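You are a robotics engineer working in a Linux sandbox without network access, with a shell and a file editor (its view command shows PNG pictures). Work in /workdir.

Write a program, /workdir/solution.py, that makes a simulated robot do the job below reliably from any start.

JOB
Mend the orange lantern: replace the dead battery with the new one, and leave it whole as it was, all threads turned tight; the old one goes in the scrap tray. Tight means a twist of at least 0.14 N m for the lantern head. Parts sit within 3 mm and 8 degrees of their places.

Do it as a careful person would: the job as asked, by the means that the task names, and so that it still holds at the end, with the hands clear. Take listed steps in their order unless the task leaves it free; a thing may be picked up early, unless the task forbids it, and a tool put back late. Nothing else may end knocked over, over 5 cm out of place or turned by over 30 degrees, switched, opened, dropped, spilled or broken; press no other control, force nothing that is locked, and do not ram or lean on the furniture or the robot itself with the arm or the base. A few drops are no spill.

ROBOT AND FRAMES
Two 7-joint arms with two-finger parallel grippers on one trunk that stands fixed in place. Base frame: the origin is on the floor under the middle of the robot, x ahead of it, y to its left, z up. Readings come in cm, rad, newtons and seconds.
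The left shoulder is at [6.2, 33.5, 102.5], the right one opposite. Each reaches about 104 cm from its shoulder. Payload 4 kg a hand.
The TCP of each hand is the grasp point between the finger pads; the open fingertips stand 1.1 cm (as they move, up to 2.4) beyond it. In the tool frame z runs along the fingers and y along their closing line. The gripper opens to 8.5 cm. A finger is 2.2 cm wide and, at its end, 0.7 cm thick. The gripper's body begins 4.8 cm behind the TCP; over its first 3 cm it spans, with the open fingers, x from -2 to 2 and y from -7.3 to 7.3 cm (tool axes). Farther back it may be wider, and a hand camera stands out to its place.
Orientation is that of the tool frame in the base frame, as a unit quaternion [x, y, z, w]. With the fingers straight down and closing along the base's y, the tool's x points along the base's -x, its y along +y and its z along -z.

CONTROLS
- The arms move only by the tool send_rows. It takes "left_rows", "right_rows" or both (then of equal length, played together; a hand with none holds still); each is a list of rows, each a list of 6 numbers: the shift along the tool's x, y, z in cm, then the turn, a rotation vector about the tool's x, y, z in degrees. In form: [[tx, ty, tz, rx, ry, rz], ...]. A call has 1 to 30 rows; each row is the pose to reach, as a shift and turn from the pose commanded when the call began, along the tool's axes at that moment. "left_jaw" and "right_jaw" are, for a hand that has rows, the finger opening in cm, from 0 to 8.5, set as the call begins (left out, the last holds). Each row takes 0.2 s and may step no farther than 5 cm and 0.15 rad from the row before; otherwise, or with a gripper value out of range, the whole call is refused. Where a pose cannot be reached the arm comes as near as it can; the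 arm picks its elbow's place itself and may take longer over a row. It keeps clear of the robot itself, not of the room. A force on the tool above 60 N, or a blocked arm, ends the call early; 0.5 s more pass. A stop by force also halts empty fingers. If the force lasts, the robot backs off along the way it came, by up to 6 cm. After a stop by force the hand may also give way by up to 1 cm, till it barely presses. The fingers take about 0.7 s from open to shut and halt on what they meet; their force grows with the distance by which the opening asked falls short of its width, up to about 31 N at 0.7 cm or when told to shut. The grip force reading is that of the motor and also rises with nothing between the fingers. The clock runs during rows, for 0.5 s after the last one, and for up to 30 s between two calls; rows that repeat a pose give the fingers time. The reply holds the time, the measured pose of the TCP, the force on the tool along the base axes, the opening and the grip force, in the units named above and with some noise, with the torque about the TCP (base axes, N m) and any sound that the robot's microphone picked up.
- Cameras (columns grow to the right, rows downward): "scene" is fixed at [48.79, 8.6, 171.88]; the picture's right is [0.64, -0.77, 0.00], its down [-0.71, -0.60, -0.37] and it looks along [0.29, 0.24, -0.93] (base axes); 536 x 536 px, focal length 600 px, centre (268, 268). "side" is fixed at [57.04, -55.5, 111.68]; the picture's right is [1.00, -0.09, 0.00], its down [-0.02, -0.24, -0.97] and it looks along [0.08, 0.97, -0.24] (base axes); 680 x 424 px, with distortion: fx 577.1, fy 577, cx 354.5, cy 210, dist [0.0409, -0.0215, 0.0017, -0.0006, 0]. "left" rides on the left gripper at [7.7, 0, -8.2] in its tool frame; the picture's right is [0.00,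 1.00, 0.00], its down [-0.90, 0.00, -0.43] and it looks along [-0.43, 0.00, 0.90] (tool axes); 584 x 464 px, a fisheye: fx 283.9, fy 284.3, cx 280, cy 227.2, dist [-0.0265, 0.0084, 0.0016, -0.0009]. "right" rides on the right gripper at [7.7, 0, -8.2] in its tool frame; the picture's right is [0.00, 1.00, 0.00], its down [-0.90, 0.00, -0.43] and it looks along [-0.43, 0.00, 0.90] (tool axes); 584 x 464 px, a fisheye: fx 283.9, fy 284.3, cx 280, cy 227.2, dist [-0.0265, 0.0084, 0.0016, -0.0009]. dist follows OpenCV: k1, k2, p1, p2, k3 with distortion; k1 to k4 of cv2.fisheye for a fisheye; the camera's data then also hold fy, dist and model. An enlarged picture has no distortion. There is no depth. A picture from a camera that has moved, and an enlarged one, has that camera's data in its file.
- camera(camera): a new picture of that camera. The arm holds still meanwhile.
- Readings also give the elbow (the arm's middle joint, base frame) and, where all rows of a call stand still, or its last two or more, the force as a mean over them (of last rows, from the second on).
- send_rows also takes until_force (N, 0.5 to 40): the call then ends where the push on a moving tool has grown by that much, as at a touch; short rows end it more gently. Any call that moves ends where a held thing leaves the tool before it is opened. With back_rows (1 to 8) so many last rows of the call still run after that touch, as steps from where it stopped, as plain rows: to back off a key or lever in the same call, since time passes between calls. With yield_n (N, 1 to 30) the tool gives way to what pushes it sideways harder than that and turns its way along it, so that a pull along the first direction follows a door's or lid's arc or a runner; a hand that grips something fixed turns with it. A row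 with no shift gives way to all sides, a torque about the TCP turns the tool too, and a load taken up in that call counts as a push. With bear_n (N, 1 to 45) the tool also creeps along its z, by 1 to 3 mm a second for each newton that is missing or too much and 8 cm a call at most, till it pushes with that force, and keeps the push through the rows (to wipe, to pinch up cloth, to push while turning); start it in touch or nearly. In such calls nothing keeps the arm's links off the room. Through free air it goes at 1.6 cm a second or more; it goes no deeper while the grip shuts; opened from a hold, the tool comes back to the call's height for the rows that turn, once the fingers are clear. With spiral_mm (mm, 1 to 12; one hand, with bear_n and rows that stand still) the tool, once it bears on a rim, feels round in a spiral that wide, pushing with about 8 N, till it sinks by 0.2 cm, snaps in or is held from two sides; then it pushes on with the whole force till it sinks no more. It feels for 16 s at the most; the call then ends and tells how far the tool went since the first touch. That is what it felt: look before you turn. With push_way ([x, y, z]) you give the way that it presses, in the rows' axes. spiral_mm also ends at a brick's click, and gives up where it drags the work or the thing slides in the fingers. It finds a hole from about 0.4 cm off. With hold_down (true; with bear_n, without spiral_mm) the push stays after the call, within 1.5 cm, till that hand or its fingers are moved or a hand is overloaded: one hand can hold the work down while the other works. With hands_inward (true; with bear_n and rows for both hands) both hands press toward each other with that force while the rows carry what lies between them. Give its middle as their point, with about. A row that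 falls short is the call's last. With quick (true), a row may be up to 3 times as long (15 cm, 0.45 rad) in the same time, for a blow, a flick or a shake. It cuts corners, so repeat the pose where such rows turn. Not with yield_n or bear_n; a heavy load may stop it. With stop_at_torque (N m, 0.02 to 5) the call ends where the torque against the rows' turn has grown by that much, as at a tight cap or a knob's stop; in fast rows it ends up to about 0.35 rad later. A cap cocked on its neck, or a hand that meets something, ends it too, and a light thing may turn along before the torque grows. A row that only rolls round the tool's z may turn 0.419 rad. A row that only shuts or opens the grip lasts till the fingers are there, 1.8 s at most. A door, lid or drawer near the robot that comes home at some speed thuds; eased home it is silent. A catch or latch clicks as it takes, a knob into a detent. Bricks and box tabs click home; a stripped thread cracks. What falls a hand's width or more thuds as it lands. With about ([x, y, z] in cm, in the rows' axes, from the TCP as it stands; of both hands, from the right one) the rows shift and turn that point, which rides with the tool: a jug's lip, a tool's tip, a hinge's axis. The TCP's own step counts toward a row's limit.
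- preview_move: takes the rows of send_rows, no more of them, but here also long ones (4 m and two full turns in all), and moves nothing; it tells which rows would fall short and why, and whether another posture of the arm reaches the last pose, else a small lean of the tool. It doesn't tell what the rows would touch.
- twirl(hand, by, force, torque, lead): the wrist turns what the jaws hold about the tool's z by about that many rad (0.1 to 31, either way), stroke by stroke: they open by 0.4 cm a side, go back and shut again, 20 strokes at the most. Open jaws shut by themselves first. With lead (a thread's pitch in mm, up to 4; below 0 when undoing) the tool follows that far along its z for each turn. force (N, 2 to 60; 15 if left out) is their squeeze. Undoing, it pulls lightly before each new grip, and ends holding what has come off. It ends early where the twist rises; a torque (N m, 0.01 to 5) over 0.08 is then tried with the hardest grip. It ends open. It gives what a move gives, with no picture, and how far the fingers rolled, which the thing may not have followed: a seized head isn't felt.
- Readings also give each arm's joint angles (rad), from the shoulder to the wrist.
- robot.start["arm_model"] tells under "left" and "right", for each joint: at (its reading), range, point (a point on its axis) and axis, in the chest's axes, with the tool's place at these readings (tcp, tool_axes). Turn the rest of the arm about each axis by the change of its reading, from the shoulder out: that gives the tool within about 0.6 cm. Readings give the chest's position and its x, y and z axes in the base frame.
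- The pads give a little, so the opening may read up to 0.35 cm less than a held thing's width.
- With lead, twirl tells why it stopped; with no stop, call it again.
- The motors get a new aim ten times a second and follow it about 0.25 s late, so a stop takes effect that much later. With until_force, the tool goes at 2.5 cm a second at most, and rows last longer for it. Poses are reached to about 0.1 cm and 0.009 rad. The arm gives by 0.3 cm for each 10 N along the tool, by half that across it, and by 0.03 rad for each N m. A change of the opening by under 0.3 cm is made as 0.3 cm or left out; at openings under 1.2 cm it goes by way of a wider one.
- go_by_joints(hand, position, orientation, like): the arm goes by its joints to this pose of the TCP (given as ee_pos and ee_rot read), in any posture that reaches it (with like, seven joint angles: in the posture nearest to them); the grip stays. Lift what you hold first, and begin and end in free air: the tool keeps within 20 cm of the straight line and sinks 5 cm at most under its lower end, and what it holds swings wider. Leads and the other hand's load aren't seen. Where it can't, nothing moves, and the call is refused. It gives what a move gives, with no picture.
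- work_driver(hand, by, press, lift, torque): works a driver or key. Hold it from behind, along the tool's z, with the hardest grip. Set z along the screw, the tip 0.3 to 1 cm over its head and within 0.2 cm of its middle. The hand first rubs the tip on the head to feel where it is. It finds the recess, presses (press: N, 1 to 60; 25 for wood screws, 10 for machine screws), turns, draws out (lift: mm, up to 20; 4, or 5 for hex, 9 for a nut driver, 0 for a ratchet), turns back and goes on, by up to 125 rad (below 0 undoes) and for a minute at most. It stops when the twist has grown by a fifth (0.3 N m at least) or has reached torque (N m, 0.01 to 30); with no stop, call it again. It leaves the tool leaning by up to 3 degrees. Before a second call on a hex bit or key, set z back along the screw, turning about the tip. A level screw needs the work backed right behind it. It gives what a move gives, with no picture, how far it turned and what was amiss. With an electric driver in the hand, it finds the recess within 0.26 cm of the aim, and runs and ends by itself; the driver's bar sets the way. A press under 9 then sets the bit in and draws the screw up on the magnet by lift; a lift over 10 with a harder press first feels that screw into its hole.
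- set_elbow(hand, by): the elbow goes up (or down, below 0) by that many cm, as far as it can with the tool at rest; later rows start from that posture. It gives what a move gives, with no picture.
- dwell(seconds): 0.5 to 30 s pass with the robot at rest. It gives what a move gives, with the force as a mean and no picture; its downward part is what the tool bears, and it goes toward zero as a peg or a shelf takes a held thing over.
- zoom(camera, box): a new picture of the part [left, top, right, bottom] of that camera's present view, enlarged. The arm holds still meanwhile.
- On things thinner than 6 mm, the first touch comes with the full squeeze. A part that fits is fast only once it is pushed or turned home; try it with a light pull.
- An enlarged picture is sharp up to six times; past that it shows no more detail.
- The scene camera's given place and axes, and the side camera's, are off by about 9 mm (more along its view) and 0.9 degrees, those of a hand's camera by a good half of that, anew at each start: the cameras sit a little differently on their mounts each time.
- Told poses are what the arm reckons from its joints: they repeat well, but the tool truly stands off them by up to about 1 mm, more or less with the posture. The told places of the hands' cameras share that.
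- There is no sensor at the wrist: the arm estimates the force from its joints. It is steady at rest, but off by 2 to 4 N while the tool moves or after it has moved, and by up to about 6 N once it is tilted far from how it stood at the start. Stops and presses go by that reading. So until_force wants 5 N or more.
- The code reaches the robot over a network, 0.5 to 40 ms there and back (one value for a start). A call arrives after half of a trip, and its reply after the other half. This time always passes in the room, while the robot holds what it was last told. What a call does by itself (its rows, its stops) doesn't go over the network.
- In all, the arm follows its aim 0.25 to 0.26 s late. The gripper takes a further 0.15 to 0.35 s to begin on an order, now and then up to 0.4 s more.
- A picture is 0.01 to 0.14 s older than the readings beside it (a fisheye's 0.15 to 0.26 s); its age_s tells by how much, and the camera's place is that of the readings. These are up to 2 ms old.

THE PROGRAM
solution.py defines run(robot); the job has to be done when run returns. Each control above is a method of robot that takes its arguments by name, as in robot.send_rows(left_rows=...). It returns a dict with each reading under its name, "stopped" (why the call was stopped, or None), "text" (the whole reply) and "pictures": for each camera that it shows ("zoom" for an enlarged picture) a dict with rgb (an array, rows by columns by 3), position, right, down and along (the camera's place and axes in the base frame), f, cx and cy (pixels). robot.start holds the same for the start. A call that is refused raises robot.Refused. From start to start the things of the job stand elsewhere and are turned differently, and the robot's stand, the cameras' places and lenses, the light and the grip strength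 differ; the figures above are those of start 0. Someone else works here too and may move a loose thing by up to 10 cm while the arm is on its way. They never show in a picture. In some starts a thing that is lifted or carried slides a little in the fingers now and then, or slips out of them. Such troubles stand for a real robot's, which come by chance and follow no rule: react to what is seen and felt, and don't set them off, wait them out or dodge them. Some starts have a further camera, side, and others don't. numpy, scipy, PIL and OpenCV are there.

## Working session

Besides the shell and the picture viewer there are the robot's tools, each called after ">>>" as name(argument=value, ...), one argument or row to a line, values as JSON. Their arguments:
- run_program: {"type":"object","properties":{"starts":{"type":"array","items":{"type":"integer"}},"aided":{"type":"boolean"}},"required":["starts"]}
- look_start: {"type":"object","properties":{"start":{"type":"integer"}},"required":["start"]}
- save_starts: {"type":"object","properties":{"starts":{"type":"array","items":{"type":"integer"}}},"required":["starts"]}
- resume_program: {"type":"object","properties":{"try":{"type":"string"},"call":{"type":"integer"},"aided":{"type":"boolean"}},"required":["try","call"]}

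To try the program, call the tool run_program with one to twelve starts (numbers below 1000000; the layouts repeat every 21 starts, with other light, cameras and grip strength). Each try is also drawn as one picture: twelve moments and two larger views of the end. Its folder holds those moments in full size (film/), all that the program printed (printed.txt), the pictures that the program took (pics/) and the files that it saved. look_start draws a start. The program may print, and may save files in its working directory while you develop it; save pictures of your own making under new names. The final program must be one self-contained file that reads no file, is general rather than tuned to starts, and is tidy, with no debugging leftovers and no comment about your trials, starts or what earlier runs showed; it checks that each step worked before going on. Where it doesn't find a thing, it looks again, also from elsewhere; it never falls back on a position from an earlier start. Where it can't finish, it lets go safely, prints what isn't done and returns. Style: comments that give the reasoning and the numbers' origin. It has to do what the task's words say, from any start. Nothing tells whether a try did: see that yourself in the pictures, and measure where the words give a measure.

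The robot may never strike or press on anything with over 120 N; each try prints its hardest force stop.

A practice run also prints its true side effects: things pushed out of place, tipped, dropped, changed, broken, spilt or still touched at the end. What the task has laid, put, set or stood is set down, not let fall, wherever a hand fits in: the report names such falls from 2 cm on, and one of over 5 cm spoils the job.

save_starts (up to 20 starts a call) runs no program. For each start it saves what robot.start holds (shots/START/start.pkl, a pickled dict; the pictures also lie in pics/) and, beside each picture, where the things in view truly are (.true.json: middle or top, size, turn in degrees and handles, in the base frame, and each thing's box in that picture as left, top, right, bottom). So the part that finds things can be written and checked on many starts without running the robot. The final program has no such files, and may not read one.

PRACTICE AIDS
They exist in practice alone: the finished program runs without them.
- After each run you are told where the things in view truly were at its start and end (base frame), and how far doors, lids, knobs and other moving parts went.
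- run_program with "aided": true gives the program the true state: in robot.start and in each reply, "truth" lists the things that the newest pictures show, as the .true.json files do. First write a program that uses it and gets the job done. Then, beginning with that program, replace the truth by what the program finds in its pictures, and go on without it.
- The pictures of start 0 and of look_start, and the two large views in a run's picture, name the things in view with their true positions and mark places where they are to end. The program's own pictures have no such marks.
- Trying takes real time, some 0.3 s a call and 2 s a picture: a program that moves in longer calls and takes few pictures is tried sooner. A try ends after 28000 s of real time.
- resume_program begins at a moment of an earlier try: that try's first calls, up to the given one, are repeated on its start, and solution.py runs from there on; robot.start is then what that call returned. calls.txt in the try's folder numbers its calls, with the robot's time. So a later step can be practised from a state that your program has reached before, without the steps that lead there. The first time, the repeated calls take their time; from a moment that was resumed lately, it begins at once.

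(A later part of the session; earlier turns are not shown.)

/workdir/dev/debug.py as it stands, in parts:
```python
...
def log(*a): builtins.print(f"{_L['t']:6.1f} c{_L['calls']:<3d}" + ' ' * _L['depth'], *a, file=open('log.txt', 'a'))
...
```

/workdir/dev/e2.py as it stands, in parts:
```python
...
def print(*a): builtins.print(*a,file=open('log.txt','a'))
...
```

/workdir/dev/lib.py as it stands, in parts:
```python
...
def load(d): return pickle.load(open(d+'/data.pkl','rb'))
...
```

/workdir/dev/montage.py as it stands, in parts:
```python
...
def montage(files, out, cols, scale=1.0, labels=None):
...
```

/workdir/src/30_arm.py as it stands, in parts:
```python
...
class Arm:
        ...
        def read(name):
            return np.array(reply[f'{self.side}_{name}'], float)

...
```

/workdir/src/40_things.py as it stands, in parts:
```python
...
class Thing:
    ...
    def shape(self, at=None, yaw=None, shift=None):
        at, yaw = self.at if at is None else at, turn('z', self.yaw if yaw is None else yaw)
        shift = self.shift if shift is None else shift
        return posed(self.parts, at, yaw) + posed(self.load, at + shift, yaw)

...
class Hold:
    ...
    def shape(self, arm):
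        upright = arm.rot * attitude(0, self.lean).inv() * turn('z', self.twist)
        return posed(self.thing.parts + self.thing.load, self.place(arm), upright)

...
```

```bash
cd /workdir; cat src/60_hands.py src/70_job.py
```

```text
# ---------------------------------------------------------------------------------------------
# Handling

CARRY = 8.1     # a load's underside over the bench: 0.6 over all but the lantern with its stack
CAMERA = block((5.5, 7.7, 10), (-2.2, 0, 2.2), (-6,))      # the hand camera's underside, tool frame


class Handler(Watcher):
    """Picks things up and puts them down."""

    def grip_point(self, thing, at, yaw, lean=0.0):
        """The TCP for gripping the thing there: the pads' lowest corner is at its tip height, and
        their last centimetre on its axis."""
        length, tilt = finger_length(thing.width), math.radians(lean)
        height = thing.tip + length * math.cos(tilt) + 1.1 * abs(math.sin(tilt))
        return at + height * UP - attitude(yaw, lean).apply([0, 0, length - 0.6]) * [1, 1, 0]

    def clearance(self, thing, tcp, yaw, lean, room):
        """The least distance of the opened gripper from its neighbours in that pose."""
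        points = [CAMERA]
        for corners, _ in gripper(thing.width + 1.8):
            points += [corners, (corners + corners[::-1][np.arange(8) ^ 5]) / 2]
        points = tcp + attitude(yaw, lean).apply(np.vstack(points))
        over = points[:, 2] - self.bench.height
        # Nothing unknown on the bench near the job is higher than the duster's 5 cm.
        least = np.maximum(self.bench.lookup(room, points), over - 5).min()
        for other in self.standing(thing, self.lantern if thing in self.inside else None):
            beside = np.hypot(*(points - other.at)[:, :2].T) - other.radius
            least = min(least, np.maximum(beside, over - other.height).min())
        return least

    def free_yaw(self, thing, at, wish, lean=0.0):
        """The tool's yaw nearest to the wish at which the gripper has room to work there."""
        middle = self.arm.outward(at)
        yaws = [yaw for yaw in wish + np.arange(-360, 361, thing.period or 10) if abs(yaw - middle) < ROLL - 10]
        own = [thing if thing not in self.inside else self.lantern]
        room = self.bench.room(self.standing(*own), own)
        return max(yaws, key=lambda yaw: min(1.5, self.clearance(
            thing, self.grip_point(thing, at, yaw, lean), yaw, lean, room)) - abs(yaw - wish) / 300)

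    def free_spot(self, thing, near):
        """A bare place for the thing, well in reach and with room for the gripper."""
        bench = self.bench
        self.wide()
        self.overview()
        score = np.minimum(bench.room(self.standing(thing), [thing] if thing in self.standing() else []), 6.5)
        for other in self.standing(thing, self.tray):
            score = np.minimum(score, np.hypot(bench.x - other.at[0], bench.y - other.at[1]) - 5)
        away = np.hypot(bench.x - self.arm.shoulder[0], bench.y - self.arm.shoulder[1])
        score[(away < 42) | (away > 67.5)] = 0     # where the upright hand works at all heights
        best = np.unravel_index(np.argmax(score - 0.03 * np.hypot(bench.x - near[0], bench.y - near[1])),
                                score.shape)
        if score[best] < thing.radius + 0.7:
            raise GiveUp(f'there is no room on the bench for the {thing.name}')
        return bench.points()[best]

    def place_of(self, thing):
        if thing in self.inside:
            return self.lantern.at + self.lantern.shift + thing.seat * UP, self.lantern.yaw
        return thing.at, thing.yaw

    def take(self, thing, at, yaw, lean=0.0, thing_yaw=0.0):
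        """Go down round the thing and shut the fingers on it. False if it isn't felt there."""
        arm = self.arm
        tcp = self.grip_point(thing, at, yaw, lean)
        over = tcp + (thing.height - thing.tip + 1) * UP
        arm.go(arm.within_reach(np.r_[tcp[:2], arm.pos[2]], yaw, lean), yaw, lean, jaw=thing.width + 1.8)
        arm.go(over, yaw, lean)
        if arm.go(tcp, yaw, lean, step=0.5, rest=1, until_force=TOUCH + 3):
            arm.settle(tcp)
            arm.jaw(0)
            if abs(arm.gap - thing.width) < 0.4:
                # The fingers draw the thing to their middle and square it.
                offset = arm.rot.inv().apply(at - arm.pos) * [1, 0, 1]
                twist = nearest(0, thing_yaw - yaw, thing.period) if thing.period else thing_yaw - yaw
                self.hold = Hold(thing, offset, lean, twist)
                return True
        self.let_go(thing)
        return False

    def pick(self, thing, wish=None, lean=0.0):
        """Find the thing, on the lantern or on the bench, grip it and lift it clear."""
        def choose_yaw():
            at, yaw = self.place_of(thing)
            aim = self.arm.outward(at) if wish is None else wish
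            return self.free_yaw(thing, at, nearest(yaw, aim, thing.period) if thing.period else aim, lean)

        for _ in range(3):
            self.find(self.lantern if thing in self.inside else thing, choose_yaw, thing.width + 1.8)
            at, thing_yaw = self.place_of(thing)
            if self.take(thing, at, choose_yaw(), lean, thing_yaw):
                return self.lift()
        raise GiveUp(f"the {thing.name} couldn't be gripped")

    def lift(self):
        """Raise the load straight up till it is clear of the lantern and of the other things."""
        arm, thing = self.arm, self.hold.thing
        height = max(CARRY, thing.rim + 0.6)
        rise = self.bench.height + height - self.hold.place(arm)[2]
        if thing in self.inside:
            self.inside.remove(thing)
            thing.at = self.lantern.at
            self.dress()
            arm.go(arm.pos + rise * UP, step=0.5)
        else:
            arm.go(arm.pos + UP, step=0.5)
            arm.go(arm.within_reach(arm.pos + (rise - 1) * UP, arm.yaw, arm.lean), step=1.5)
        self.still_holding()

    def carry(self, at, yaw, step=1.5):
        """Bring the load upright to that place."""
        self.arm.go(self.hold.tcp(at, yaw), yaw, self.hold.lean, step, rest=1)
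        self.still_holding()

    def lower(self, at, yaw):
        """Lower the load till it bears; returns how far over that place it is then."""
        self.arm.go(self.hold.tcp(at - 0.6 * UP, yaw), yaw, self.hold.lean, 0.25, until_force=TOUCH)
        self.still_holding()
        return self.hold.place(self.arm)[2] - at[2]

    def let_go(self, thing):
        """Open the fingers and draw them up off the thing."""
        arm, self.hold = self.arm, None
        arm.jaw(thing.width + 1.8)
        arm.go(arm.pos + (thing.height - thing.tip + 1.2) * UP, step=1.5)

    def set_down(self, at, yaw):
        """Stand the load at that place. False, and still holding it, if something is in the way."""
        thing = self.hold.thing
        level = self.hold.place(self.arm)[2]
        self.carry(np.r_[at[:2], level], yaw)
        self.carry(at + 1.8 * UP, yaw)
        self.check_hold()
        self.carry(at + 0.6 * UP, yaw)
        if self.lower(at, yaw) > 0.5 and self.lower(at, yaw) > 0.5:     # once may be the reading's noise
            self.carry(np.r_[at[:2], level], yaw)
            return False
        thing.at = np.r_[self.hold.place(self.arm)[:2], at[2]]
        thing.yaw = self.arm.yaw + self.hold.twist
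        self.let_go(thing)
        return True

    def park(self):
        """Stand the load on a bare part of the bench."""
        thing = self.hold.thing
        for _ in range(3):
            at = self.free_spot(thing, self.arm.pos)
            if self.set_down(at, self.free_yaw(thing, at, self.arm.yaw, self.hold.lean)):
                return
            self.bench.bare &= np.hypot(self.bench.x - at[0], self.bench.y - at[1]) > thing.radius
        raise GiveUp(f"the {thing.name} couldn't be set down")

    def fit_in(self, wish, proud=0.0):
        """Put the load in its place on the lantern, proud cm over its seat, and keep hold of it.

        There is only half a millimetre of play and no chamfer, so where the load catches on a rim
        it is felt in with a small spiral."""
        arm, lantern, thing = self.arm, self.lantern, self.hold.thing

        def choose_yaw():
            if not thing.period:
                return wish()
            return nearest(lantern.yaw - self.hold.twist, arm.outward(lantern.at), thing.period)

        for _ in range(3):
            self.find(lantern, choose_yaw)
            yaw, seat = choose_yaw(), lantern.at + (thing.seat + proud) * UP
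            self.check_hold()
            over = lantern.at + (thing.rim + 0.6) * UP
            self.carry(np.r_[over[:2], self.hold.place(arm)[2]], yaw)
            self.carry(over, yaw, 1)
            arm.settle(self.hold.tcp(over, yaw))
            short = self.lower(seat, yaw)
            for _ in range(2):      # the head may catch on the stack first and then on the neck
                if short > 0.2:
                    arm.rows([STILL] * 3, bear_n=9, spiral_mm=3,
                             push_way=arm.rot.inv().apply(-UP).tolist())
                    self.still_holding()
                    short = self.hold.place(arm)[2] - seat[2]
                if short > 0.2:
                    short = self.lower(np.r_[self.hold.place(arm)[:2], seat[2]], yaw)
            if short <= 0.2:
                self.inside.append(thing)
                self.dress()
                return
            self.lift()
        raise GiveUp(f"the {thing.name} won't go into its place")


# ---------------------------------------------------------------------------------------------
# The job

PITCH = 0.2     # the head's thread
THREAD = 1080   # from where the head rests on the thread to its stop
# The foot slips on the bench at 0.018 N m for each newton that presses it down. So 20 N hold the
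# body against more than twice the 0.14 N m asked, and 10 N against the running thread.
FIRM, LIGHT = 20, 10


class Job(Handler):
    """The steps of the repair."""

    def __init__(self, robot):
        super().__init__(robot)
        self.to_do = ['head off', 'stack off', 'dead battery into the scrap tray', 'new battery in',
                      'stack back on', 'head back on', 'head turned tight']

    def stroke(self, by, press):
        """Turn the gripped head by that yaw, pressing the foot on the bench meanwhile."""
        self.arm.rows([STILL] * 5, bear_n=press)
        self.arm.roll(self.arm.yaw + by, 9.5, bear_n=press)
        self.unload(press)

    def unload(self, press):
        """The arm gives 0.03 cm a newton and would spring down when the fingers open."""
        self.arm.rows([[0, 0, -0.1 - 0.025 * press, 0, 0, 0]])

    def regrip(self, yaw):
        """Open round the head, roll to that yaw, measure the lantern and grip the head again."""
        arm, head = self.arm, self.head
        self.hold = None
        arm.jaw(head.width + 1.8)
        arm.roll(yaw, 19)
        if not self.measure(self.lantern):
            self.let_go(head)
            return self.grip_head(yaw)
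        at, _ = self.place_of(head)
        tcp = self.grip_point(head, at, yaw)
        arm.go(tcp, yaw, 0, 0.5)
        arm.jaw(0)
        self.hold = Hold(head, arm.rot.inv().apply(at - arm.pos) * [1, 0, 1], 0, 0)
        self.still_holding()

    def grip_head(self, yaw):
        for _ in range(3):
            self.find(self.lantern, lambda: yaw, self.head.width + 1.8)
            if self.take(self.head, self.place_of(self.head)[0], yaw):
                return
        raise GiveUp("the head couldn't be gripped")

    def foot_follows(self):
        """Lift the gripped head a little and see whether the body comes up with it."""
        arm, lantern = self.arm, self.lantern
        arm.go(arm.pos + 0.9 * UP, step=0.3, rest=2)
        view = self.close_up(posed(BODY, lantern.at))
        down, up = (fit([view], lambda values, _: posed(BODY, lantern.at + values), [0, 0, rise],
                        [0.1, 0.1, 0.1], (12, 6, 3))[1] for rise in (0, 0.9))
        return up > down

    def unscrew(self):
        """Turn the head off its thread in strokes as long as the wrist allows, and lift it."""
        arm, lantern = self.arm, self.lantern
        start, sweep = arm.outward(lantern.at) - ROLL, 285
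        self.grip_head(start)
        self.first_yaw = lantern.yaw
        for count in range(1, 9):
            self.stroke(sweep, FIRM if count == 1 else LIGHT)
            lantern.shift[2] = min(lantern.shift[2] + PITCH * sweep / 360, PITCH * THREAD / 360)
            if count * sweep > THREAD:
                level = arm.pos
                if not self.foot_follows():
                    return self.lift()
                arm.go(level, step=0.3)
            self.regrip(start)
        raise GiveUp("the head doesn't come off its thread")

    def scrap(self):
        """Stand the dead battery in the tray. The hand leans outward, which brings the tray into
        reach and keeps the camera away from what stands behind it."""
        arm, tray, dead = self.arm, self.tray, self.dead
        if tray.at is None and not self.search(tray):
            raise GiveUp("the scrap tray isn't to be seen")
        top = tray.at + (CARRY + 7.5) * UP
        lean = next((lean for lean in range(15, 45) if arm.stretch(top, arm.outward(top), lean) < REACH), 45)
        self.pick(dead, lean=lean)
        self.find(tray, lambda: arm.outward(tray.at))
        inward = (arm.shoulder - tray.at) * [1, 1, 0] / apart(arm.shoulder, tray.at)
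        if not self.set_down(tray.at + inward + 0.4 * UP, arm.outward(tray.at)):
            raise GiveUp("the dead battery couldn't be stood in the tray")

    def bring_near(self, thing):
        """Move a thing that the upright hand can't reach to a nearer place, with the hand leaning."""
        arm = self.arm
        self.find(thing, lambda: arm.outward(thing.at))
        if arm.stretch(self.grip_point(thing, thing.at, 0) + 2 * UP) < REACH + 0.3:
            return
        yaw = nearest(thing.yaw, arm.outward(thing.at), thing.period) if thing.period else arm.outward(thing.at)
        lean = min(range(10, 46), key=lambda lean: max(REACH - 1, arm.stretch(
            self.grip_point(thing, thing.at, yaw, lean) + 3 * UP, yaw, lean)))
        self.pick(thing, yaw, lean)
        self.park()

    def screw_on(self):
        arm, lantern = self.arm, self.lantern
        for count in range(4):
            if count:
                self.regrip(arm.outward(lantern.at) + ROLL - 10)
            self.stroke(-THREAD / 4, LIGHT)
            lantern.shift[2] = max(0, lantern.shift[2] - PITCH * THREAD / 4 / 360)

    def tighten(self):
        """Turn on under the firm press until the body is seen to turn along."""
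        arm, lantern = self.arm, self.lantern
        for _ in range(8):
            middle = arm.outward(lantern.at)
            # The camera is at the tool's yaw + 180, the switch at the body's yaw - 90.
            facing = min((np.clip(nearest(lantern.yaw + 110, middle + side), middle - 125, middle + 165)
                          for side in (-180, 0, 180)),
                         key=lambda yaw: abs(nearest(yaw, lantern.yaw + 110) - lantern.yaw - 110))
            self.regrip(facing)
            arm.rows([STILL] * 6, bear_n=FIRM)
            before = None
            for _ in range(6):
                if before is not None:
                    arm.rows([STILL] * 2 + [[0, 0, 0, 0, 0, 2 * k] for k in (1, 2, 3, 4, 4, 4)], bear_n=FIRM)
                if not self.read_switch(self.close_up(posed(BODY, lantern.at))):
                    break
                if before is not None and nearest(before - lantern.yaw, 0) > 5:
                    return self.unload(FIRM)
                before = lantern.yaw
            self.unload(FIRM)
        raise GiveUp("the head doesn't come tight")

    def done(self):
        self.to_do.pop(0)

    def work(self):
        self.begin()
        arm, lantern = self.arm, self.lantern
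        self.unscrew()
        self.park()
        self.done()
        self.pick(self.stack, nearest(lantern.yaw, arm.outward(lantern.at), 180))
        taken = -self.hold.twist
        self.park()
        self.done()
        self.scrap()
        self.done()
        self.bring_near(self.new)
        self.pick(self.new)
        self.fit_in(None)
        self.let_go(self.new)
        self.done()
        self.pick(self.stack, nearest(self.stack.yaw + taken, arm.outward(self.stack.at)))
        self.fit_in(lambda: np.clip(nearest(lantern.yaw - self.hold.twist, arm.outward(lantern.at)),
                                    arm.outward(lantern.at) - ROLL, arm.outward(lantern.at) + ROLL))
        self.let_go(self.stack)
        self.done()
        self.pick(self.head)
        self.fit_in(lambda: arm.outward(lantern.at) + ROLL - 10, PITCH * THREAD / 360)
        lantern.shift[2] = PITCH * THREAD / 360
        self.done()
        self.screw_on()
        self.tighten()
        self.let_go(self.head)
        self.done()
        self.find(lantern, lambda: arm.yaw)

    def withdraw(self):
        arm = self.arm
        if arm:
            self.travel(np.r_[arm.pos[:2], self.bench.height + SURVEY], arm.yaw)


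def run(robot):
    job = Job(robot)
    try:
        job.work()
    except (GiveUp, Lost, robot.Refused) as trouble:
        print(f'Stopped: {trouble}. Not done: {", ".join(job.to_do)}.')
        job.hold = None
    job.withdraw()
```

```bash
cd /workdir; cat runs/020_start1002/log.txt | head -120
```

```text
   0.0 c0   begin
   0.0 c0    match lantern 3 q=0.85 [73.57 43.46 74.  ] yaw 0.0 [-0.  0.  0.]  pic -1
   0.0 c0    match scrap tr 9 q=0.72 [90.31 25.81 74.  ] yaw -89.8   pic -1
   0.0 c0    match new batt 3 q=0.92 [69.09 32.49 74.  ] yaw 56.5   pic -1
   6.7 c2    search lantern
   6.7 c3     match lantern 1 q=0.87 [74.41 43.56 74.  ] yaw 0.0 [ 0.   -0.   -0.02]  pic 0
   6.7 c3    calibrate
  23.5 c15      fit [74.46 43.43 74.03  0.06] 0.99
  23.5 c15    switch -54.8 
  23.5 c15   mount True [0.06 0.12 0.18] [0.5  0.08 0.11] bench 74.03 
  23.5 c16   match scrap tr 9 q=0.47 [92.21 25.64 74.03] yaw -90.7   pic 7
  23.5 c16   match new batt 3 q=0.89 [69.92 32.45 74.03] yaw 52.5   pic 7
  23.5 c16  unscrew
  23.5 c16   grip_head -321.33
  23.5 c16    find lantern . 7.50
  26.3 c18     match lantern 1 q=0.94 [74.42 43.44 74.03] yaw -54.8 [ 0.03 -0.01  0.03]  pic 8
  26.3 c18     switch -53.5 
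  26.3 c18    take head [74.44 43.42 78.9 ] -321.33
  34.0 c23    take -> True gap 5.67 [-0.01  0.    4.78]
  34.0 c23   stroke 285 20
  35.5 c24      bear F[-5.2, -1.9, 14.7] T[0.19, 0.34, 0.04] z83.34
  43.6 c25      bear F[-1.9, -2.3, 20.9] T[0.43, 0.74, -0.03] z83.1
  44.3 c26    unload F[-1.9, -2.3, 20.9] T[0.43, 0.74, -0.03] z83.1
  44.3 c26   regrip -321.33
  51.4 c29    match lantern 1 q=0.90 [74.55 43.39 74.03] yaw -53.5 [ 0.04 -0.02  0.03]  pic 9
  51.4 c29    switch -53.9 
  54.9 c31   stroke 285 10
  65.2 c34    unload F[-2.9, -0.3, 10.3] T[0.09, 0.27, -0.01] z83.73
  65.2 c34   regrip -321.33
  72.1 c37    match lantern 1 q=0.82 [74.56 43.47 74.03] yaw -53.9 [ 0.05 -0.    0.18]  pic 10
  72.1 c37    switch -53.2 
  75.0 c39   stroke 285 10
  85.4 c42    unload F[-4.3, -3.1, 11.9] T[0.22, 0.21, 0.03] z83.91
  85.4 c42   regrip -321.33
  92.6 c45    match lantern 1 q=0.80 [74.67 43.51 74.03] yaw -53.2 [ 0.04 -0.01  0.42]  pic 11
  92.6 c45    switch -52.8 
  95.5 c47   stroke 285 10
 105.8 c50    unload F[-5.3, -0.2, 10.1] T[-0.15, 0.12, 0.0] z84.2
 107.5 c52      fit [0.   0.   0.24] 1.00
 107.5 c52      fit [-0.04  0.03  0.55] 0.78
 107.5 c52   foot_follows -> False
 107.5 c52   lift
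 111.1 c53  park
 111.1 c55   free_spot -> [64.   48.   74.03]
 111.1 c55   free_yaw -> -36.22
 111.1 c55   set_down [64.   48.   74.03] -36.22
 115.9 c58       fit [ 0.02  0.02 -0.23  3.7 ] 0.44
 115.9 c58       fit [ 0.33 -0.02  0.03 -5.94] 0.27
 115.9 c58       fit [ 0.02  0.02 -0.23  3.7 ] 0.44
 115.9 c58       fit [ 0.02  0.02 -0.23  3.74] 0.43
 115.9 c58    hold [ 0.25 -0.    4.07] -1.16 0 pic 15
 117.2 c59      STOP stopped in row 3 (left hand): the force on the tool passed its limit at 68 N (the readings are from after the stop); the commanded pose is now the measured one
 117.2 c59      EXTRA ['stops so far: 1, the hardest at 68 N']
 118.4 c60       EXTRA ['stops so far: 1, the hardest at 68 N']
 118.4 c60    lower -> 5.49
 119.4 c61       EXTRA ['stops so far: 1, the hardest at 68 N']
 119.4 c61    lower -> 5.49
 121.2 c62      EXTRA ['stops so far: 1, the hardest at 68 N']
 121.2 c64   free_spot -> [63.5  41.   74.03]
 121.2 c64   free_yaw -> -36.00
 121.2 c64   set_down [63.5  41.   74.03] -36.00
 123.3 c65      EXTRA ['stops so far: 1, the hardest at 68 N']
 125.6 c66      EXTRA ['stops so far: 1, the hardest at 68 N']
 125.6 c67       fit [0.03 0.01 0.   0.53] 0.68
 125.6 c67    hold [ 0.25 -0.    4.07] -1.16 0 pic 18
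 126.5 c68      STOP stopped in row 2 (left hand): the force on the tool passed its limit at 76 N (the readings are from after the stop); the commanded pose is now the measured one
 126.5 c68      EXTRA ['stops so far: 2, the hardest at 76 N']
 127.6 c69       EXTRA ['stops so far: 2, the hardest at 76 N']
 127.6 c69    lower -> 5.43
 128.8 c70       EXTRA ['stops so far: 2, the hardest at 76 N']
 128.8 c70    lower -> 5.44
 130.5 c71      EXTRA ['stops so far: 2, the hardest at 76 N']
 130.5 c73   free_spot -> [65.5  49.   74.03]
 130.5 c73   free_yaw -> -66.26
 130.5 c73   set_down [65.5  49.   74.03] -66.26
 132.6 c74      EXTRA ['stops so far: 2, the hardest at 76 N']
 134.9 c75      EXTRA ['stops so far: 2, the hardest at 76 N']
 134.9 c76       fit [ 0.05 -0.08 -0.16  0.83] 0.54
 134.9 c76       fit [ 0.41 -0.09 -0.39 -8.84] 0.32
 134.9 c76       fit [ 0.05 -0.08 -0.16  0.83] 0.54
 134.9 c76       fit [ 0.05 -0.08 -0.16  0.99] 0.53
 134.9 c76    hold [ 0.25 -0.    4.07] -1.16 0 pic 21
 136.1 c77      STOP stopped in row 2 (left hand): the force on the tool passed its limit at 71 N (the readings are from after the stop); the commanded pose is now the measured one
 136.1 c77      EXTRA ['stops so far: 3, the hardest at 76 N']
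 137.3 c78       EXTRA ['stops so far: 3, the hardest at 76 N']
 137.3 c78    lower -> 5.35
 138.5 c79       EXTRA ['stops so far: 3, the hardest at 76 N']
 138.5 c79    lower -> 5.36
 140.2 c80      EXTRA ['stops so far: 3, the hardest at 76 N']
 140.2 c80   !! park GiveUp the head couldn't be set down
 140.2 c80  withdraw
 141.8 c81     EXTRA ['stops so far: 3, the hardest at 76 N']
 141.8 c81  END ['head off', 'stack off', 'dead battery into the scrap tray', 'new battery in', 'stack back on', 'head back on', 'head turned tight']
```

```bash
cd /workdir; cat runs/020_start1001/log.txt | cut -c1-170 | head -150
```

```text
   0.0 c0   begin
   0.0 c0    match lantern 3 q=0.83 [65.48 31.29 74.  ] yaw 0.0 [-0.    0.   -0.03]  pic -1
   0.0 c0    match scrap tr 9 q=0.69 [81.66 20.42 74.  ] yaw 89.6   pic -1
   0.0 c0    match new batt 3 q=0.35 [58.64 21.21 74.  ] yaw 1.9   pic -1
   7.2 c2    search lantern
   7.2 c3     match lantern 1 q=0.89 [64.64 32.01 74.  ] yaw 0.0 [ 0.   -0.   -0.29]  pic 0
   7.2 c3    calibrate
  23.8 c15      fit [64.75 31.74 73.98  0.19] 0.99
  23.8 c15    switch 237.0 
  23.8 c15   mount True [ 0.19  0.07 -0.51] [ 0.16  0.1  -0.01] bench 73.98 
  23.8 c16   match scrap tr 9 q=0.77 [81.05 20.87 73.98] yaw 89.8   pic 7
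  23.8 c16   match new batt 3 q=0.37 [57.28 21.25 73.98] yaw 27.5   pic 7
  23.8 c16  unscrew
  23.8 c16   grip_head -331.24
  23.8 c16    find lantern . 7.50
  26.4 c18     match lantern 1 q=0.96 [64.76 31.75 73.98] yaw 237.0 [ 0.   -0.02  0.01]  pic 8
  26.4 c18     switch -124.3 
  26.4 c18    take head [64.76 31.73 78.85] -331.24
  34.9 c24    take -> True gap 5.68 [0.01 0.   4.69]
  34.9 c24   stroke 285 20
  36.4 c25      bear F[-5.0, 0.3, 19.8] T[0.23, 0.19, -0.02] z83.53
  44.4 c26      bear F[-5.7, 0.6, 18.9] T[0.2, -0.09, 0.01] z83.54
  45.1 c27    unload F[-5.7, 0.6, 18.9] T[0.2, -0.09, 0.01] z83.54
  45.1 c27   regrip -331.24
  51.5 c30    match lantern 1 q=0.86 [64.87 31.69 73.98] yaw -124.3 [ 0.02 -0.02  0.08]  pic 9
  51.5 c30    switch -125.5 
  54.3 c32   stroke 285 10
  64.5 c35    unload F[-3.5, 3.9, 11.8] T[0.03, 0.13, -0.04] z83.83
  64.5 c35   regrip -331.24
  71.1 c38    match lantern 1 q=0.84 [64.93 31.67 73.98] yaw -125.5 [ 0.01 -0.02  0.36]  pic 10
  73.5 c40   stroke 285 10
  83.8 c43    unload F[-0.9, 0.9, 10.5] T[-0.05, -0.04, -0.09] z84.18
  83.8 c43   regrip -331.24
  90.5 c46    match lantern 1 q=0.84 [65.03 31.62 73.98] yaw -125.5 [ 0.   -0.01  0.51]  pic 11
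  90.5 c46    switch -125.1 
  92.9 c48   stroke 285 10
 103.2 c51    unload F[-2.9, 1.9, 11.1] T[0.0, 0.09, -0.02] z84.21
 104.9 c53      fit [0.04 0.05 0.04] 1.00
 104.9 c53      fit [-0.02  0.1   0.51] 0.69
 104.9 c53   foot_follows -> False
 104.9 c53   lift
 108.0 c54  park
 108.0 c56   free_spot -> [70.   42.   73.98]
 108.0 c56   free_yaw -> -66.31
 108.0 c56   set_down [70.   42.   73.98] -66.31
 112.7 c59       fit [-0.07 -0.01 -0.01  0.13] 0.88
 112.7 c59    hold [-0.08 -0.    4.75] 0 0 pic 15
 115.3 c61    lower -> 0.05
 115.3 c61    let_go head
 117.9 c63  pick cap with -125.13
 117.9 c63   find lantern . 6.60
 117.9 c63    free_yaw -> -125.13
 121.6 c66    match lantern 1 q=0.84 [65.06 31.68 73.98] yaw -125.1 [ 0.05 -0.08  0.01]  pic 16
 121.6 c66   free_yaw -> -125.13
 121.6 c66   take cap with [65.11 31.6  79.8 ] -125.13 0.00 -125.13
 129.5 c71   take -> True gap 4.79 [-0.01  0.    2.57]
 129.5 c71   lift
 131.0 c72  park
 131.0 c74   free_spot -> [57.   40.   73.98]
 131.0 c74   free_yaw -> -54.97
 131.0 c74   set_down [57.   40.   73.98] -54.97
 135.3 c76      STOP stopped in row 5 (left hand): the force on the tool passed its limit at 72 N (the readings are from after the stop); the commanded pose is now the me
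 135.3 c76      EXTRA ['stops so far: 1, the hardest at 72 N']
 135.3 c77       fit [ 0.65  0.05 -0.52  1.51] 0.55
 135.3 c77       fit [ 0.57  0.01 -0.32 -4.75] 0.66
 135.3 c77       fit [ 0.65  0.05 -0.52  1.51] 0.55
 135.3 c77       fit [ 0.62  0.03 -0.44  6.68] 0.31
 135.3 c77    hold [-0.    0.01  3.65] -0.52 0.00 pic 19
 136.9 c78      STOP stopped in row 4 (left hand): the force on the tool passed its limit at 76 N (the readings are from after the stop); the commanded pose is now the me
 136.9 c78      EXTRA ['stops so far: 2, the hardest at 76 N']
 137.9 c79       EXTRA ['stops so far: 2, the hardest at 76 N']
 137.9 c79    lower -> 5.77
 139.0 c80       EXTRA ['stops so far: 2, the hardest at 76 N']
 139.0 c80    lower -> 5.77
 140.1 c81      EXTRA ['stops so far: 2, the hardest at 76 N']
 140.1 c83   free_spot -> [54.   32.   73.98]
 140.1 c83   free_yaw -> -155.03
 140.1 c83   set_down [54.   32.   73.98] -155.03
 143.7 c84      EXTRA ['stops so far: 2, the hardest at 76 N']
 146.1 c85      EXTRA ['stops so far: 2, the hardest at 76 N']
 146.1 c85    !! set_down Lost cap with
 146.1 c85   !! park Lost cap with
 146.1 c85  withdraw
 148.2 c86     EXTRA ['heard: thud, thud, thud', 'stops so far: 2, the hardest at 76 N']
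 148.2 c86  END ['stack off', 'dead battery into the scrap tray', 'new battery in', 'stack back on', 'head back on', 'head turned tight']
```

```bash
cd /workdir; cat runs/020_start1017/log.txt | cut -c1-150 | tail -90
```

```text
 178.9 c108  take new batt [ 75.97 -37.31  73.85] 138.70 0.00 -41.30
 186.3 c114  take -> True gap 2.2 [-0.01  0.    7.28]
 186.3 c114  lift
 188.8 c116 fit_in None
 188.8 c116  find lantern .
 191.5 c118   match lantern 1 q=0.89 [ 69.67 -24.48  73.85] yaw -1.9   pic 25
 191.5 c119     fit [-0.04  0.02 -0.03 -0.34] 0.77
 191.5 c119  hold [-0.01  0.    7.28] 0.00 -180 pic 26
 202.7 c125  lower -> -0.04
 202.7 c125 let_go new batt
 204.7 c127 pick cap with 240.26
 204.7 c127  find cap with . 6.60
 204.7 c127   free_yaw -> 240.26
 208.6 c130   match cap with 1 q=0.79 [ 66.56 -13.48  73.85] yaw 60.3   pic 27
 208.6 c130  free_yaw -> 240.26
 208.6 c130  take cap with [ 66.56 -13.48  73.85] 240.26 0.00 60.26
 218.1 c136  take -> True gap 4.8 [-0.06 -0.    2.6 ]
 218.1 c136  lift
 220.6 c138 fit_in .
 220.6 c138  find lantern .
 223.3 c140   match lantern 1 q=0.85 [ 69.64 -24.43  73.85] yaw -1.9 [0.01 0.   0.02]  pic 28
 223.3 c141     fit [-0.03  0.07 -0.02  0.03] 0.77
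 223.3 c141  hold [-0.06 -0.    2.6 ] 0.00 -180.00 pic 29
 230.0 c145  lower -> 0.02
 230.0 c145 let_go cap with
 232.7 c147 pick head
 232.7 c147  find head . 7.50
 232.7 c147   free_yaw -> 189.49
 235.1 c150   match head 1 q=0.96 [ 62.48 -33.54  73.85] yaw 272.8   pic 30
 235.1 c150  free_yaw -> 189.47
 235.1 c150  take head [ 62.48 -33.54  73.85] 189.47 0.00 272.75
 243.8 c156  take -> True gap 5.67 [0.01 0.   4.75]
 243.8 c156  lift
 246.9 c158 fit_in . 0.60
 246.9 c158  find lantern .
 252.2 c161   match lantern 1 q=0.71 [ 69.71 -24.47  73.85] yaw -1.9 [-0.07 -0.03  0.06]  pic 31
 252.2 c162     fit [ 0.02 -0.03 -0.03  0.54] 0.76
 252.2 c162  hold [0.01 0.   4.75] 0.00 83.28 pic 32
 264.3 c168  lower -> -0.03
 264.3 c168 screw_on
 264.3 c168  stroke -270.00 10
 274.0 c171   unload F[0.7, 1.1, 10.4] T[0.28, 0.02, 0.1] z83.86
 274.0 c171  regrip 327.64
 280.3 c174   match lantern 1 q=0.81 [ 69.85 -24.15  73.85] yaw -1.9 [-0.02 -0.01  0.47]  pic 33
 282.9 c176  stroke -270.00 10
 292.6 c179   unload F[-3.7, -0.4, 10.2] T[-0.2, -0.04, -0.03] z83.7
 292.6 c179  regrip 327.90
 299.2 c182   match lantern 1 q=0.80 [ 69.89 -24.2   73.85] yaw -1.9 [-0.   -0.02  0.2 ]  pic 34
 302.0 c184  stroke -270.00 10
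 311.8 c187   unload F[-1.3, 1.0, 9.9] T[-0.03, 0.24, 0.04] z83.53
 311.8 c187  regrip 327.86
 318.8 c190   match lantern 1 q=0.81 [ 69.86 -24.13  73.85] yaw -1.9 [ 0.01 -0.02  0.08]  pic 35
 321.3 c192  stroke -270.00 10
 331.0 c195   unload F[-0.8, -0.2, 11.4] T[-0.03, 0.18, 0.26] z83.32
 331.0 c195 tighten
 331.0 c195  regrip 108.13
 333.5 c198   match lantern 1 q=0.85 [ 69.93 -24.12  73.85] yaw -1.9 [-0.01 -0.03  0.1 ]  pic 36
 337.8 c201    bear F[-6.3, -1.8, 20.2] T[0.01, 0.43, -0.09] z83.3
 338.6 c203  unload F[-6.3, -1.8, 20.2] T[0.01, 0.43, -0.09] z83.3
 338.6 c203  regrip 108.13
 340.9 c206   match lantern 1 q=0.78 [ 69.97 -24.18  73.85] yaw -1.9 [-0.02 -0.02 -0.  ]  pic 38
 345.4 c209    bear F[-3.5, 0.1, 20.4] T[0.04, 0.34, 0.01] z83.18
 346.2 c211  unload F[-3.5, 0.1, 20.4] T[0.04, 0.34, 0.01] z83.18
 346.2 c211  regrip 108.13
 348.5 c214   match lantern 1 q=0.92 [ 69.96 -24.11  73.85] yaw -1.9 [-0.02 -0.02  0.01]  pic 40
 352.8 c217    bear F[-2.8, -0.5, 19.8] T[0.06, 0.31, 0.1] z82.69
 353.6 c219  unload F[-2.8, -0.5, 19.8] T[0.06, 0.31, 0.1] z82.69
 353.6 c219  regrip 108.13
 355.9 c222   match lantern 1 q=0.88 [ 70.01 -24.17  73.85] yaw -1.9 [-0.03 -0.01 -0.05]  pic 42
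 360.8 c225    bear F[-6.3, -0.4, 19.7] T[-0.13, 0.34, -0.11] z83.19
 361.6 c227  unload F[-6.3, -0.4, 19.7] T[-0.13, 0.34, -0.11] z83.19
 361.6 c227  regrip 108.13
 364.1 c230   match lantern 1 q=0.82 [ 70.01 -24.14  73.85] yaw -1.9 [-0.04 -0.01 -0.03]  pic 44
 368.8 c233    bear F[-4.5, -1.5, 19.5] T[-0.02, 0.33, 0.07] z83.16
 369.6 c235  unload F[-4.5, -1.5, 19.5] T[-0.02, 0.33, 0.07] z83.16
 369.6 c235  regrip 108.13
 371.9 c238   match lantern 1 q=0.80 [ 69.99 -24.09  73.85] yaw -1.9 [-0.01 -0.01  0.02]  pic 46
 376.8 c241    bear F[-6.2, -0.2, 19.3] T[-0.16, 0.32, -0.11] z83.21
 377.6 c243  unload F[-6.2, -0.2, 19.3] T[-0.16, 0.32, -0.11] z83.21
 377.6 c243  regrip 108.13
 379.8 c246   match lantern 1 q=0.80 [ 70.06 -24.13  73.85] yaw -1.9 [-0.03 -0.02  0.04]  pic 48
 384.2 c249    bear F[-5.4, -0.3, 19.5] T[-0.21, 0.31, -0.06] z83.18
 384.9 c251  unload F[-5.4, -0.3, 19.5] T[-0.21, 0.31, -0.06] z83.18
 384.9 c251  regrip 108.13
 387.2 c254   match lantern 1 q=0.82 [ 70.03 -24.07  73.85] yaw -1.9 [-0.03 -0.01 -0.02]  pic 50
 391.7 c257    bear F[-4.6, 1.1, 20.5] T[-0.11, 0.34, 0.04] z83.27
 392.5 c259  unload F[-4.6, 1.1, 20.5] T[-0.11, 0.34, 0.04] z83.27
 392.5 c259  !! tighten GiveUp the head doesn't come tight
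 392.5 c259 withdraw
 394.4 c260 END ['head turned tight']
```

```bash
cd /workdir; cat dev/lib.py dev/montage.py dev/mm.py; ls runs/020_start1001 runs/020_start1001/film; grep -c . runs/020_start1001/calls.txt; cat runs/020_start1001/printed.txt
```

```text
import sys,pickle,glob,json,time; sys.path.insert(0,'/workdir/dev')
from montage import montage
for f in sorted(glob.glob('/workdir/src/*.py')): exec(compile(open(f).read(),f,'exec'))
np.set_printoptions(precision=2, suppress=True, linewidth=170)
def load(d): return pickle.load(open(d+'/data.pkl','rb'))
RUNS=[d for d in sorted(glob.glob('/workdir/runs/018*'))+['/workdir/runs/015_start1'] if d[-6:] not in('start4','start9')]
def T(t,n): return np.array(t[n].get('centre',t[n].get('top')),float)
def draw(s,parts,reach=4):
    im=s.lens['rgb'][:,:,::-1].copy(); E=s.trace(parts,reach)
    if not E: return im
    r=s.misses(parts,E)
    for x,n,e,g in zip(E[4],E[3],r,E[5]): cv2.circle(im,tuple(int(v) for v in (x+n*e).round()),1,(0,255,0) if abs(e)<1.5 and g else (0,0,255),-1)
    return im
import cv2, numpy as np, sys
def montage(files, out, cols, scale=1.0, labels=None):
    ims=[]
    for i,f in enumerate(files):
        im=cv2.imread(f) if isinstance(f,str) else f.copy()
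        if im is None: im=np.zeros((100,100,3),np.uint8)
        im=cv2.resize(im,None,fx=scale,fy=scale,interpolation=cv2.INTER_AREA if scale<1 else cv2.INTER_CUBIC)
        if labels: cv2.putText(im,str(labels[i]),(5,20),0,0.6,(0,255,255),2)
        ims.append(im)
    h=max(i.shape[0] for i in ims); w=max(i.shape[1] for i in ims)
    rows=(len(ims)+cols-1)//cols
    M=np.zeros((rows*h,cols*w,3),np.uint8)
    for k,im in enumerate(ims):
        M[k//cols*h:k//cols*h+im.shape[0],k%cols*w:k%cols*w+im.shape[1]]=im
    cv2.imwrite(out,M)
import sys,glob; sys.path.insert(0,'/workdir/dev')
from montage import montage
d=sorted(glob.glob('/workdir/runs/*/'))[-1]
args=sys.argv[1:]
if args[0].startswith('runs/'): d='/workdir/'+args.pop(0)+'/'
cols=int(args[0]); sc=float(args[1]); fs=[]
for n in args[2:]: fs+=sorted(glob.glob(d+n+'.png'))
montage(fs,'/workdir/dev/m1.png',cols,sc,[f.split('/')[-1][:-4] for f in fs])
runs/020_start1001:
calls.txt
film
film.png
log.txt
pics
pics.pkl
printed.txt
solution.py

runs/020_start1001/film:
00_0s.png
01_13s.png
02_24s.png
03_36s.png
04_52s.png
05_71s.png
06_102s.png
07_108s.png
08_122s.png
09_131s.png
10_140s.png
11_148s.png
86
Stopped: <<run_path>.Thing object at 0x7f8e27358190>. Not done: stack off, dead battery into the scrap tray, new battery in, stack back on, head back on, head turned tight.
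```

View /workdir/runs/020_start1001/film.png

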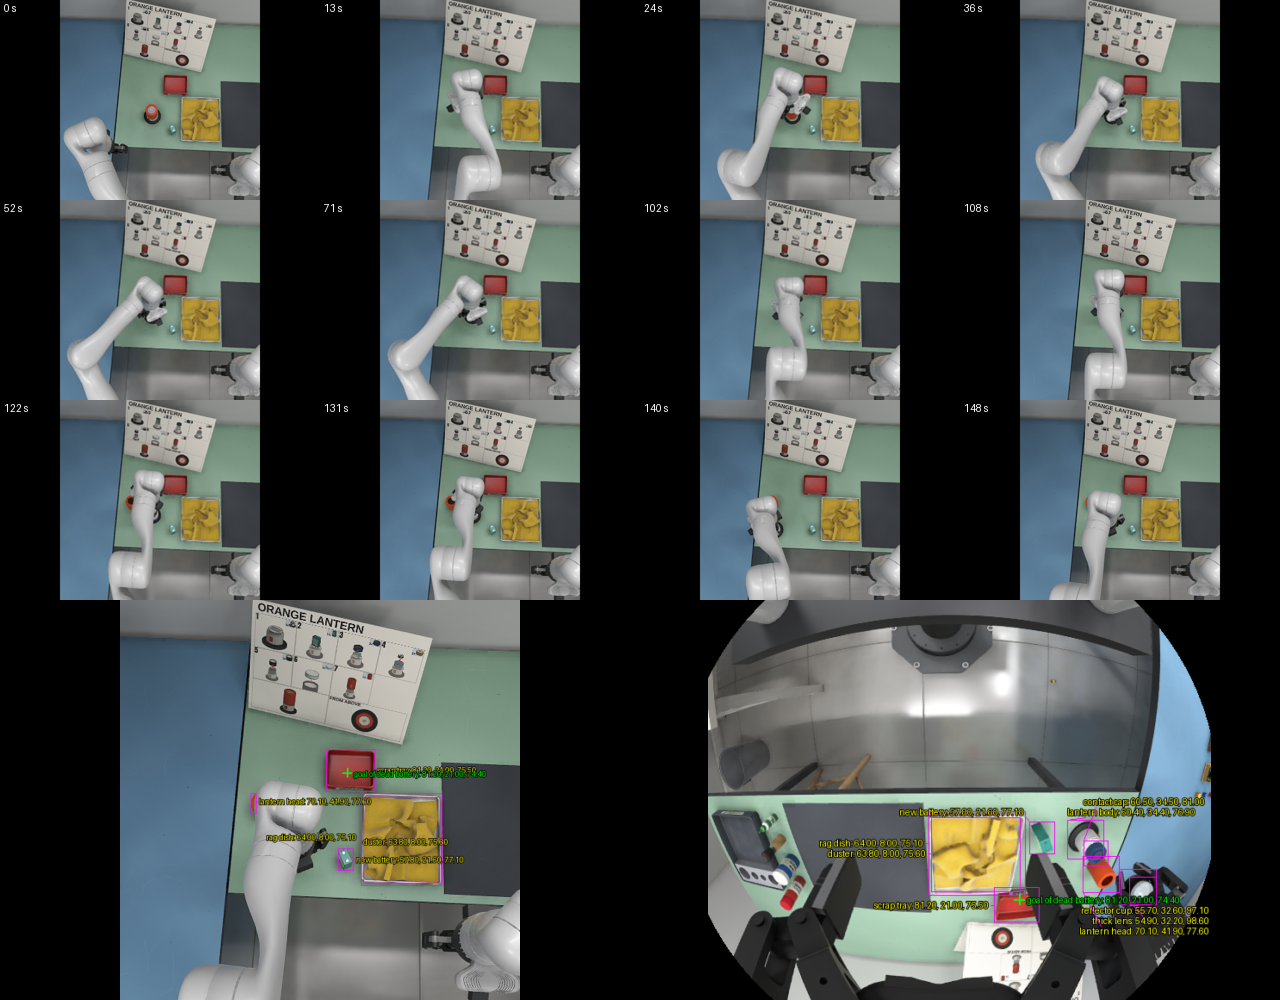

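```bash
cd /workdir; cat > dev/pp.py <<'E'
import sys,pickle,cv2,numpy as np; sys.path.insert(0,'/workdir/dev')
from montage import montage
def pics(d):
    out=[]
    with open(f'/workdir/runs/{d}/pics.pkl','rb') as f:
        while True:
            try: r=pickle.load(f)
            except EOFError: break
            r[0]['rgb']=cv2.imdecode(r[0]['rgb'],1); out.append(r)
    return out
if __name__=='__main__':
    d,cols,size=sys.argv[1],int(sys.argv[2]),int(sys.argv[3]); ims=[];labs=[];cache={}
    for n in sys.argv[4:]:
        dd=d
        if ':' in n: dd,n=n.split(':'); d=dd
        if dd not in cache: cache[dd]=pics(dd)
        im=cache[dd][int(n)][0]['rgb'][:,:,::-1]; s=size/max(im.shape[:2])
        ims.append(cv2.resize(im,None,fx=s,fy=s,interpolation=cv2.INTER_AREA)); labs.append(f'{dd[-4:]}:{n}')
    montage(ims,'/workdir/dev/m1.png',cols,1.0,labs)
E
python dev/pp.py 020_start1001 3 450 12 16 17 19 20 21
```

```text
(no output)
```

View /workdir/dev/m1.png

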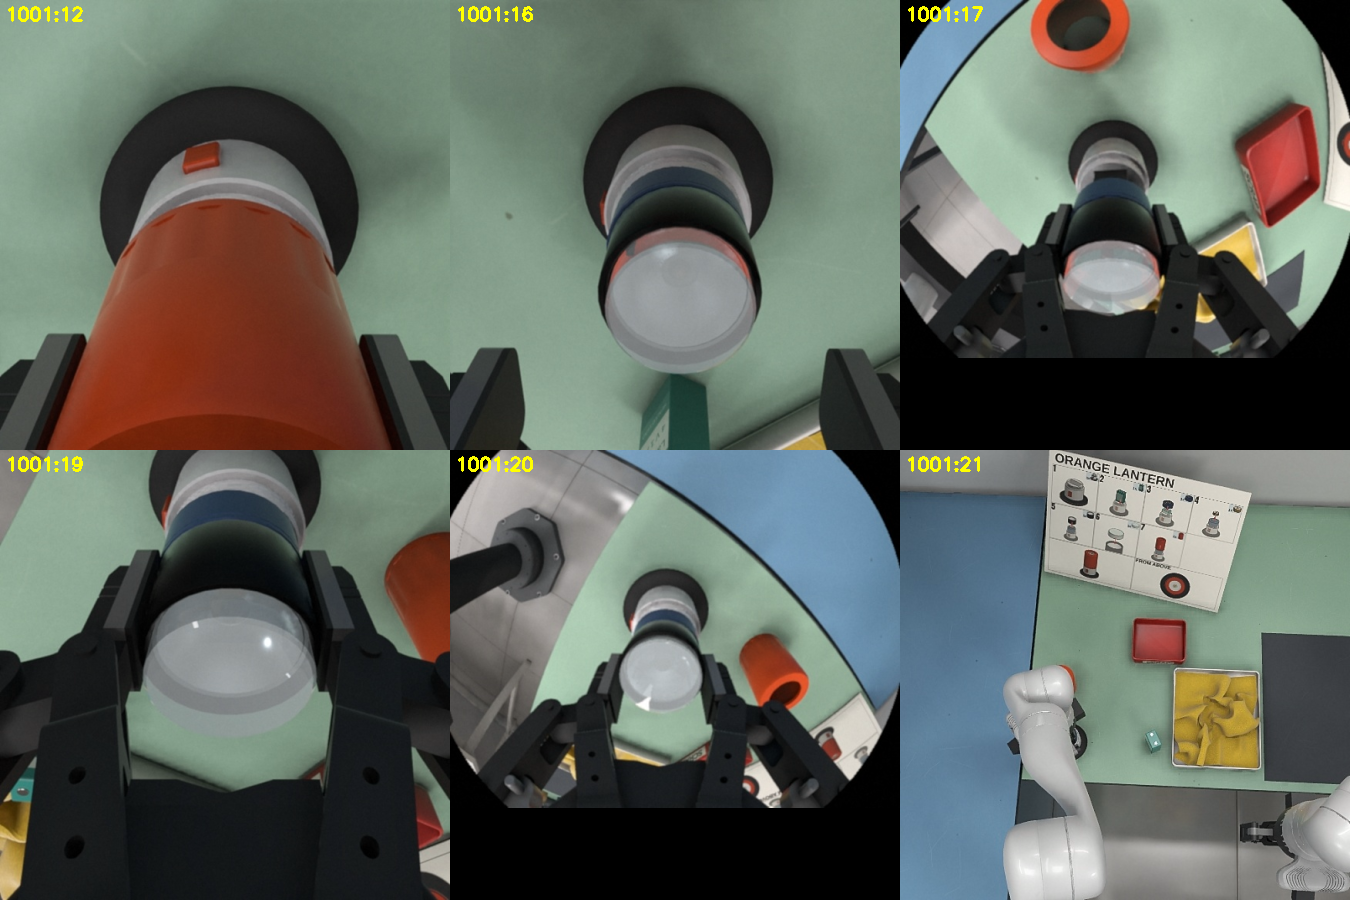

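```bash
cd /workdir; for d in runs/020_start*; do echo $d; grep -A3 "take cap" $d/log.txt | head -4 | cut -c1-110;  grep -B4 "take cap" $d/log.txt | grep -m1 "match" | cut -c1-130; done
```

```text
runs/020_start1000
 128.2 c69   take cap with [61.48 31.77 79.79] -240.25 0.00 -60.25
 135.8 c74   take -> True gap 4.8 [0.02 0.   2.64]
 135.8 c74   lift
 137.4 c75  park
 128.2 c69    match lantern 1 q=0.92 [61.52 31.77 74.04] yaw -60.3 [-0.04  0.   -0.05]  pic 16
runs/020_start1001
 121.6 c66   take cap with [65.11 31.6  79.8 ] -125.13 0.00 -125.13
 129.5 c71   take -> True gap 4.79 [-0.01  0.    2.57]
 129.5 c71   lift
 131.0 c72  park
 121.6 c66    match lantern 1 q=0.84 [65.06 31.68 73.98] yaw -125.1 [ 0.05 -0.08  0.01]  pic 16
runs/020_start1002
runs/020_start1003
 123.3 c64   take cap with [62.92 34.27 79.87] -110.61 0.00 -110.61
 132.4 c70   take -> True gap 4.8 [0.01 0.   2.65]
 132.4 c70   lift
 133.9 c71  park
 123.3 c64    match lantern 1 q=0.89 [62.91 34.27 74.11] yaw -110.6 [ 0.01  0.   -0.04]  pic 16
runs/020_start1004
runs/020_start1005
 125.5 c69   take cap with [60.3  34.15 79.7 ] -122.73 0.00 237.27
 137.8 c78   take -> True gap 4.81 [ 0.01 -0.    2.65]
 137.8 c78   lift
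 139.3 c79  park
 125.5 c69    match lantern 1 q=0.91 [60.33 34.11 73.99] yaw 237.3 [-0.02  0.04 -0.09]  pic 16
runs/020_start1006
 121.9 c65   take cap with [67.74 45.2  79.76] -86.63 0.00 -86.63
 128.7 c69   take -> True gap 4.81 [-0.    0.    2.61]
 128.7 c69   lift
 130.3 c70  park
 121.9 c65    match lantern 1 q=0.91 [67.76 45.21 73.98] yaw -86.6 [-0.02 -0.   -0.01]  pic 16
runs/020_start1008
 120.2 c64   take cap with [69.01 36.73 79.72] -87.21 0.00 -87.21
 131.3 c72   take -> True gap 4.8 [ 0.01 -0.    2.64]
 131.3 c72   lift
 132.9 c73  park
 120.2 c64    match lantern 1 q=0.90 [69.04 36.67 74.  ] yaw -87.2 [-0.03  0.06 -0.09]  pic 16
runs/020_start1009
 123.7 c67   take cap with [65.5  27.99 79.78] -155.61 0.00 204.39
 132.4 c73   take -> True gap 4.76 [0.01 0.   2.66]
 132.4 c73   lift
 133.9 c74  park
 123.7 c67    match lantern 1 q=0.86 [65.51 28.   74.08] yaw 204.4 [-0.01 -0.01 -0.1 ]  pic 16
runs/020_start1017
 128.8 c69   take cap with [ 69.65 -24.64  79.62] 180.00 0.00 0.00
 138.7 c76   take -> True gap 4.8 [0.03 0.   2.61]
 138.7 c76   lift
 140.2 c77  park
 128.8 c69    match lantern 1 q=0.82 [ 69.68 -24.55  73.85] yaw 0.0 [-0.03 -0.08 -0.02]  pic 16
runs/020_start1019
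 120.6 c65   take cap with [75.18 28.26 79.79] -95.47 0.00 -95.47
 128.3 c70   take -> True gap 4.8 [-0.    0.    2.58]
 128.3 c70   lift
 129.8 c71  park
 120.6 c65    match lantern 1 q=0.89 [75.2  28.26 73.93] yaw -95.5 [-0.02 -0.01  0.06]  pic 16
runs/020_start1020
 133.8 c69   take cap with [ 74.77 -16.4   79.62] 106.84 0.00 -73.16
 140.8 c73   take -> True gap 4.79 [-0.   -0.    2.65]
 140.8 c73   lift
 142.3 c74  park
 133.8 c69    match lantern 1 q=0.89 [ 74.77 -16.4   73.9 ] yaw -73.2 [-0.   -0.   -0.09]  pic 16
```

```bash
cd /workdir; cat > dev/t7.py <<'E'
from lib import *
from pp import pics
ims=[]
for d,n in (('020_start1001',17),('020_start1000',17),('020_start1003',17),('020_start1006',17)):
    P=pics(d)
    import re
    L=open(f'/workdir/runs/{d}/log.txt').read().split('take cap')[0]
    n=int(re.findall(r'pic (\d+)',L)[-1])+1
    im=P[n][0]['rgb'][130:330,180:380,::-1]
    im=np.clip((im/255.)**0.55*255,0,255).astype(np.uint8)
    ims.append(cv2.resize(im,None,fx=3,fy=3,interpolation=cv2.INTER_CUBIC)); print(d,n,P[n][1][0])
montage(ims,'/workdir/dev/m1.png',2)
E
cd dev; python t7.py
```

```text
020_start1001 17 [65.1  31.62 84.7 ]
020_start1000 17 [61.51 31.81 84.76]
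020_start1003 17 [62.91 34.24 84.86]
020_start1006 17 [67.7  45.17 84.64]
```

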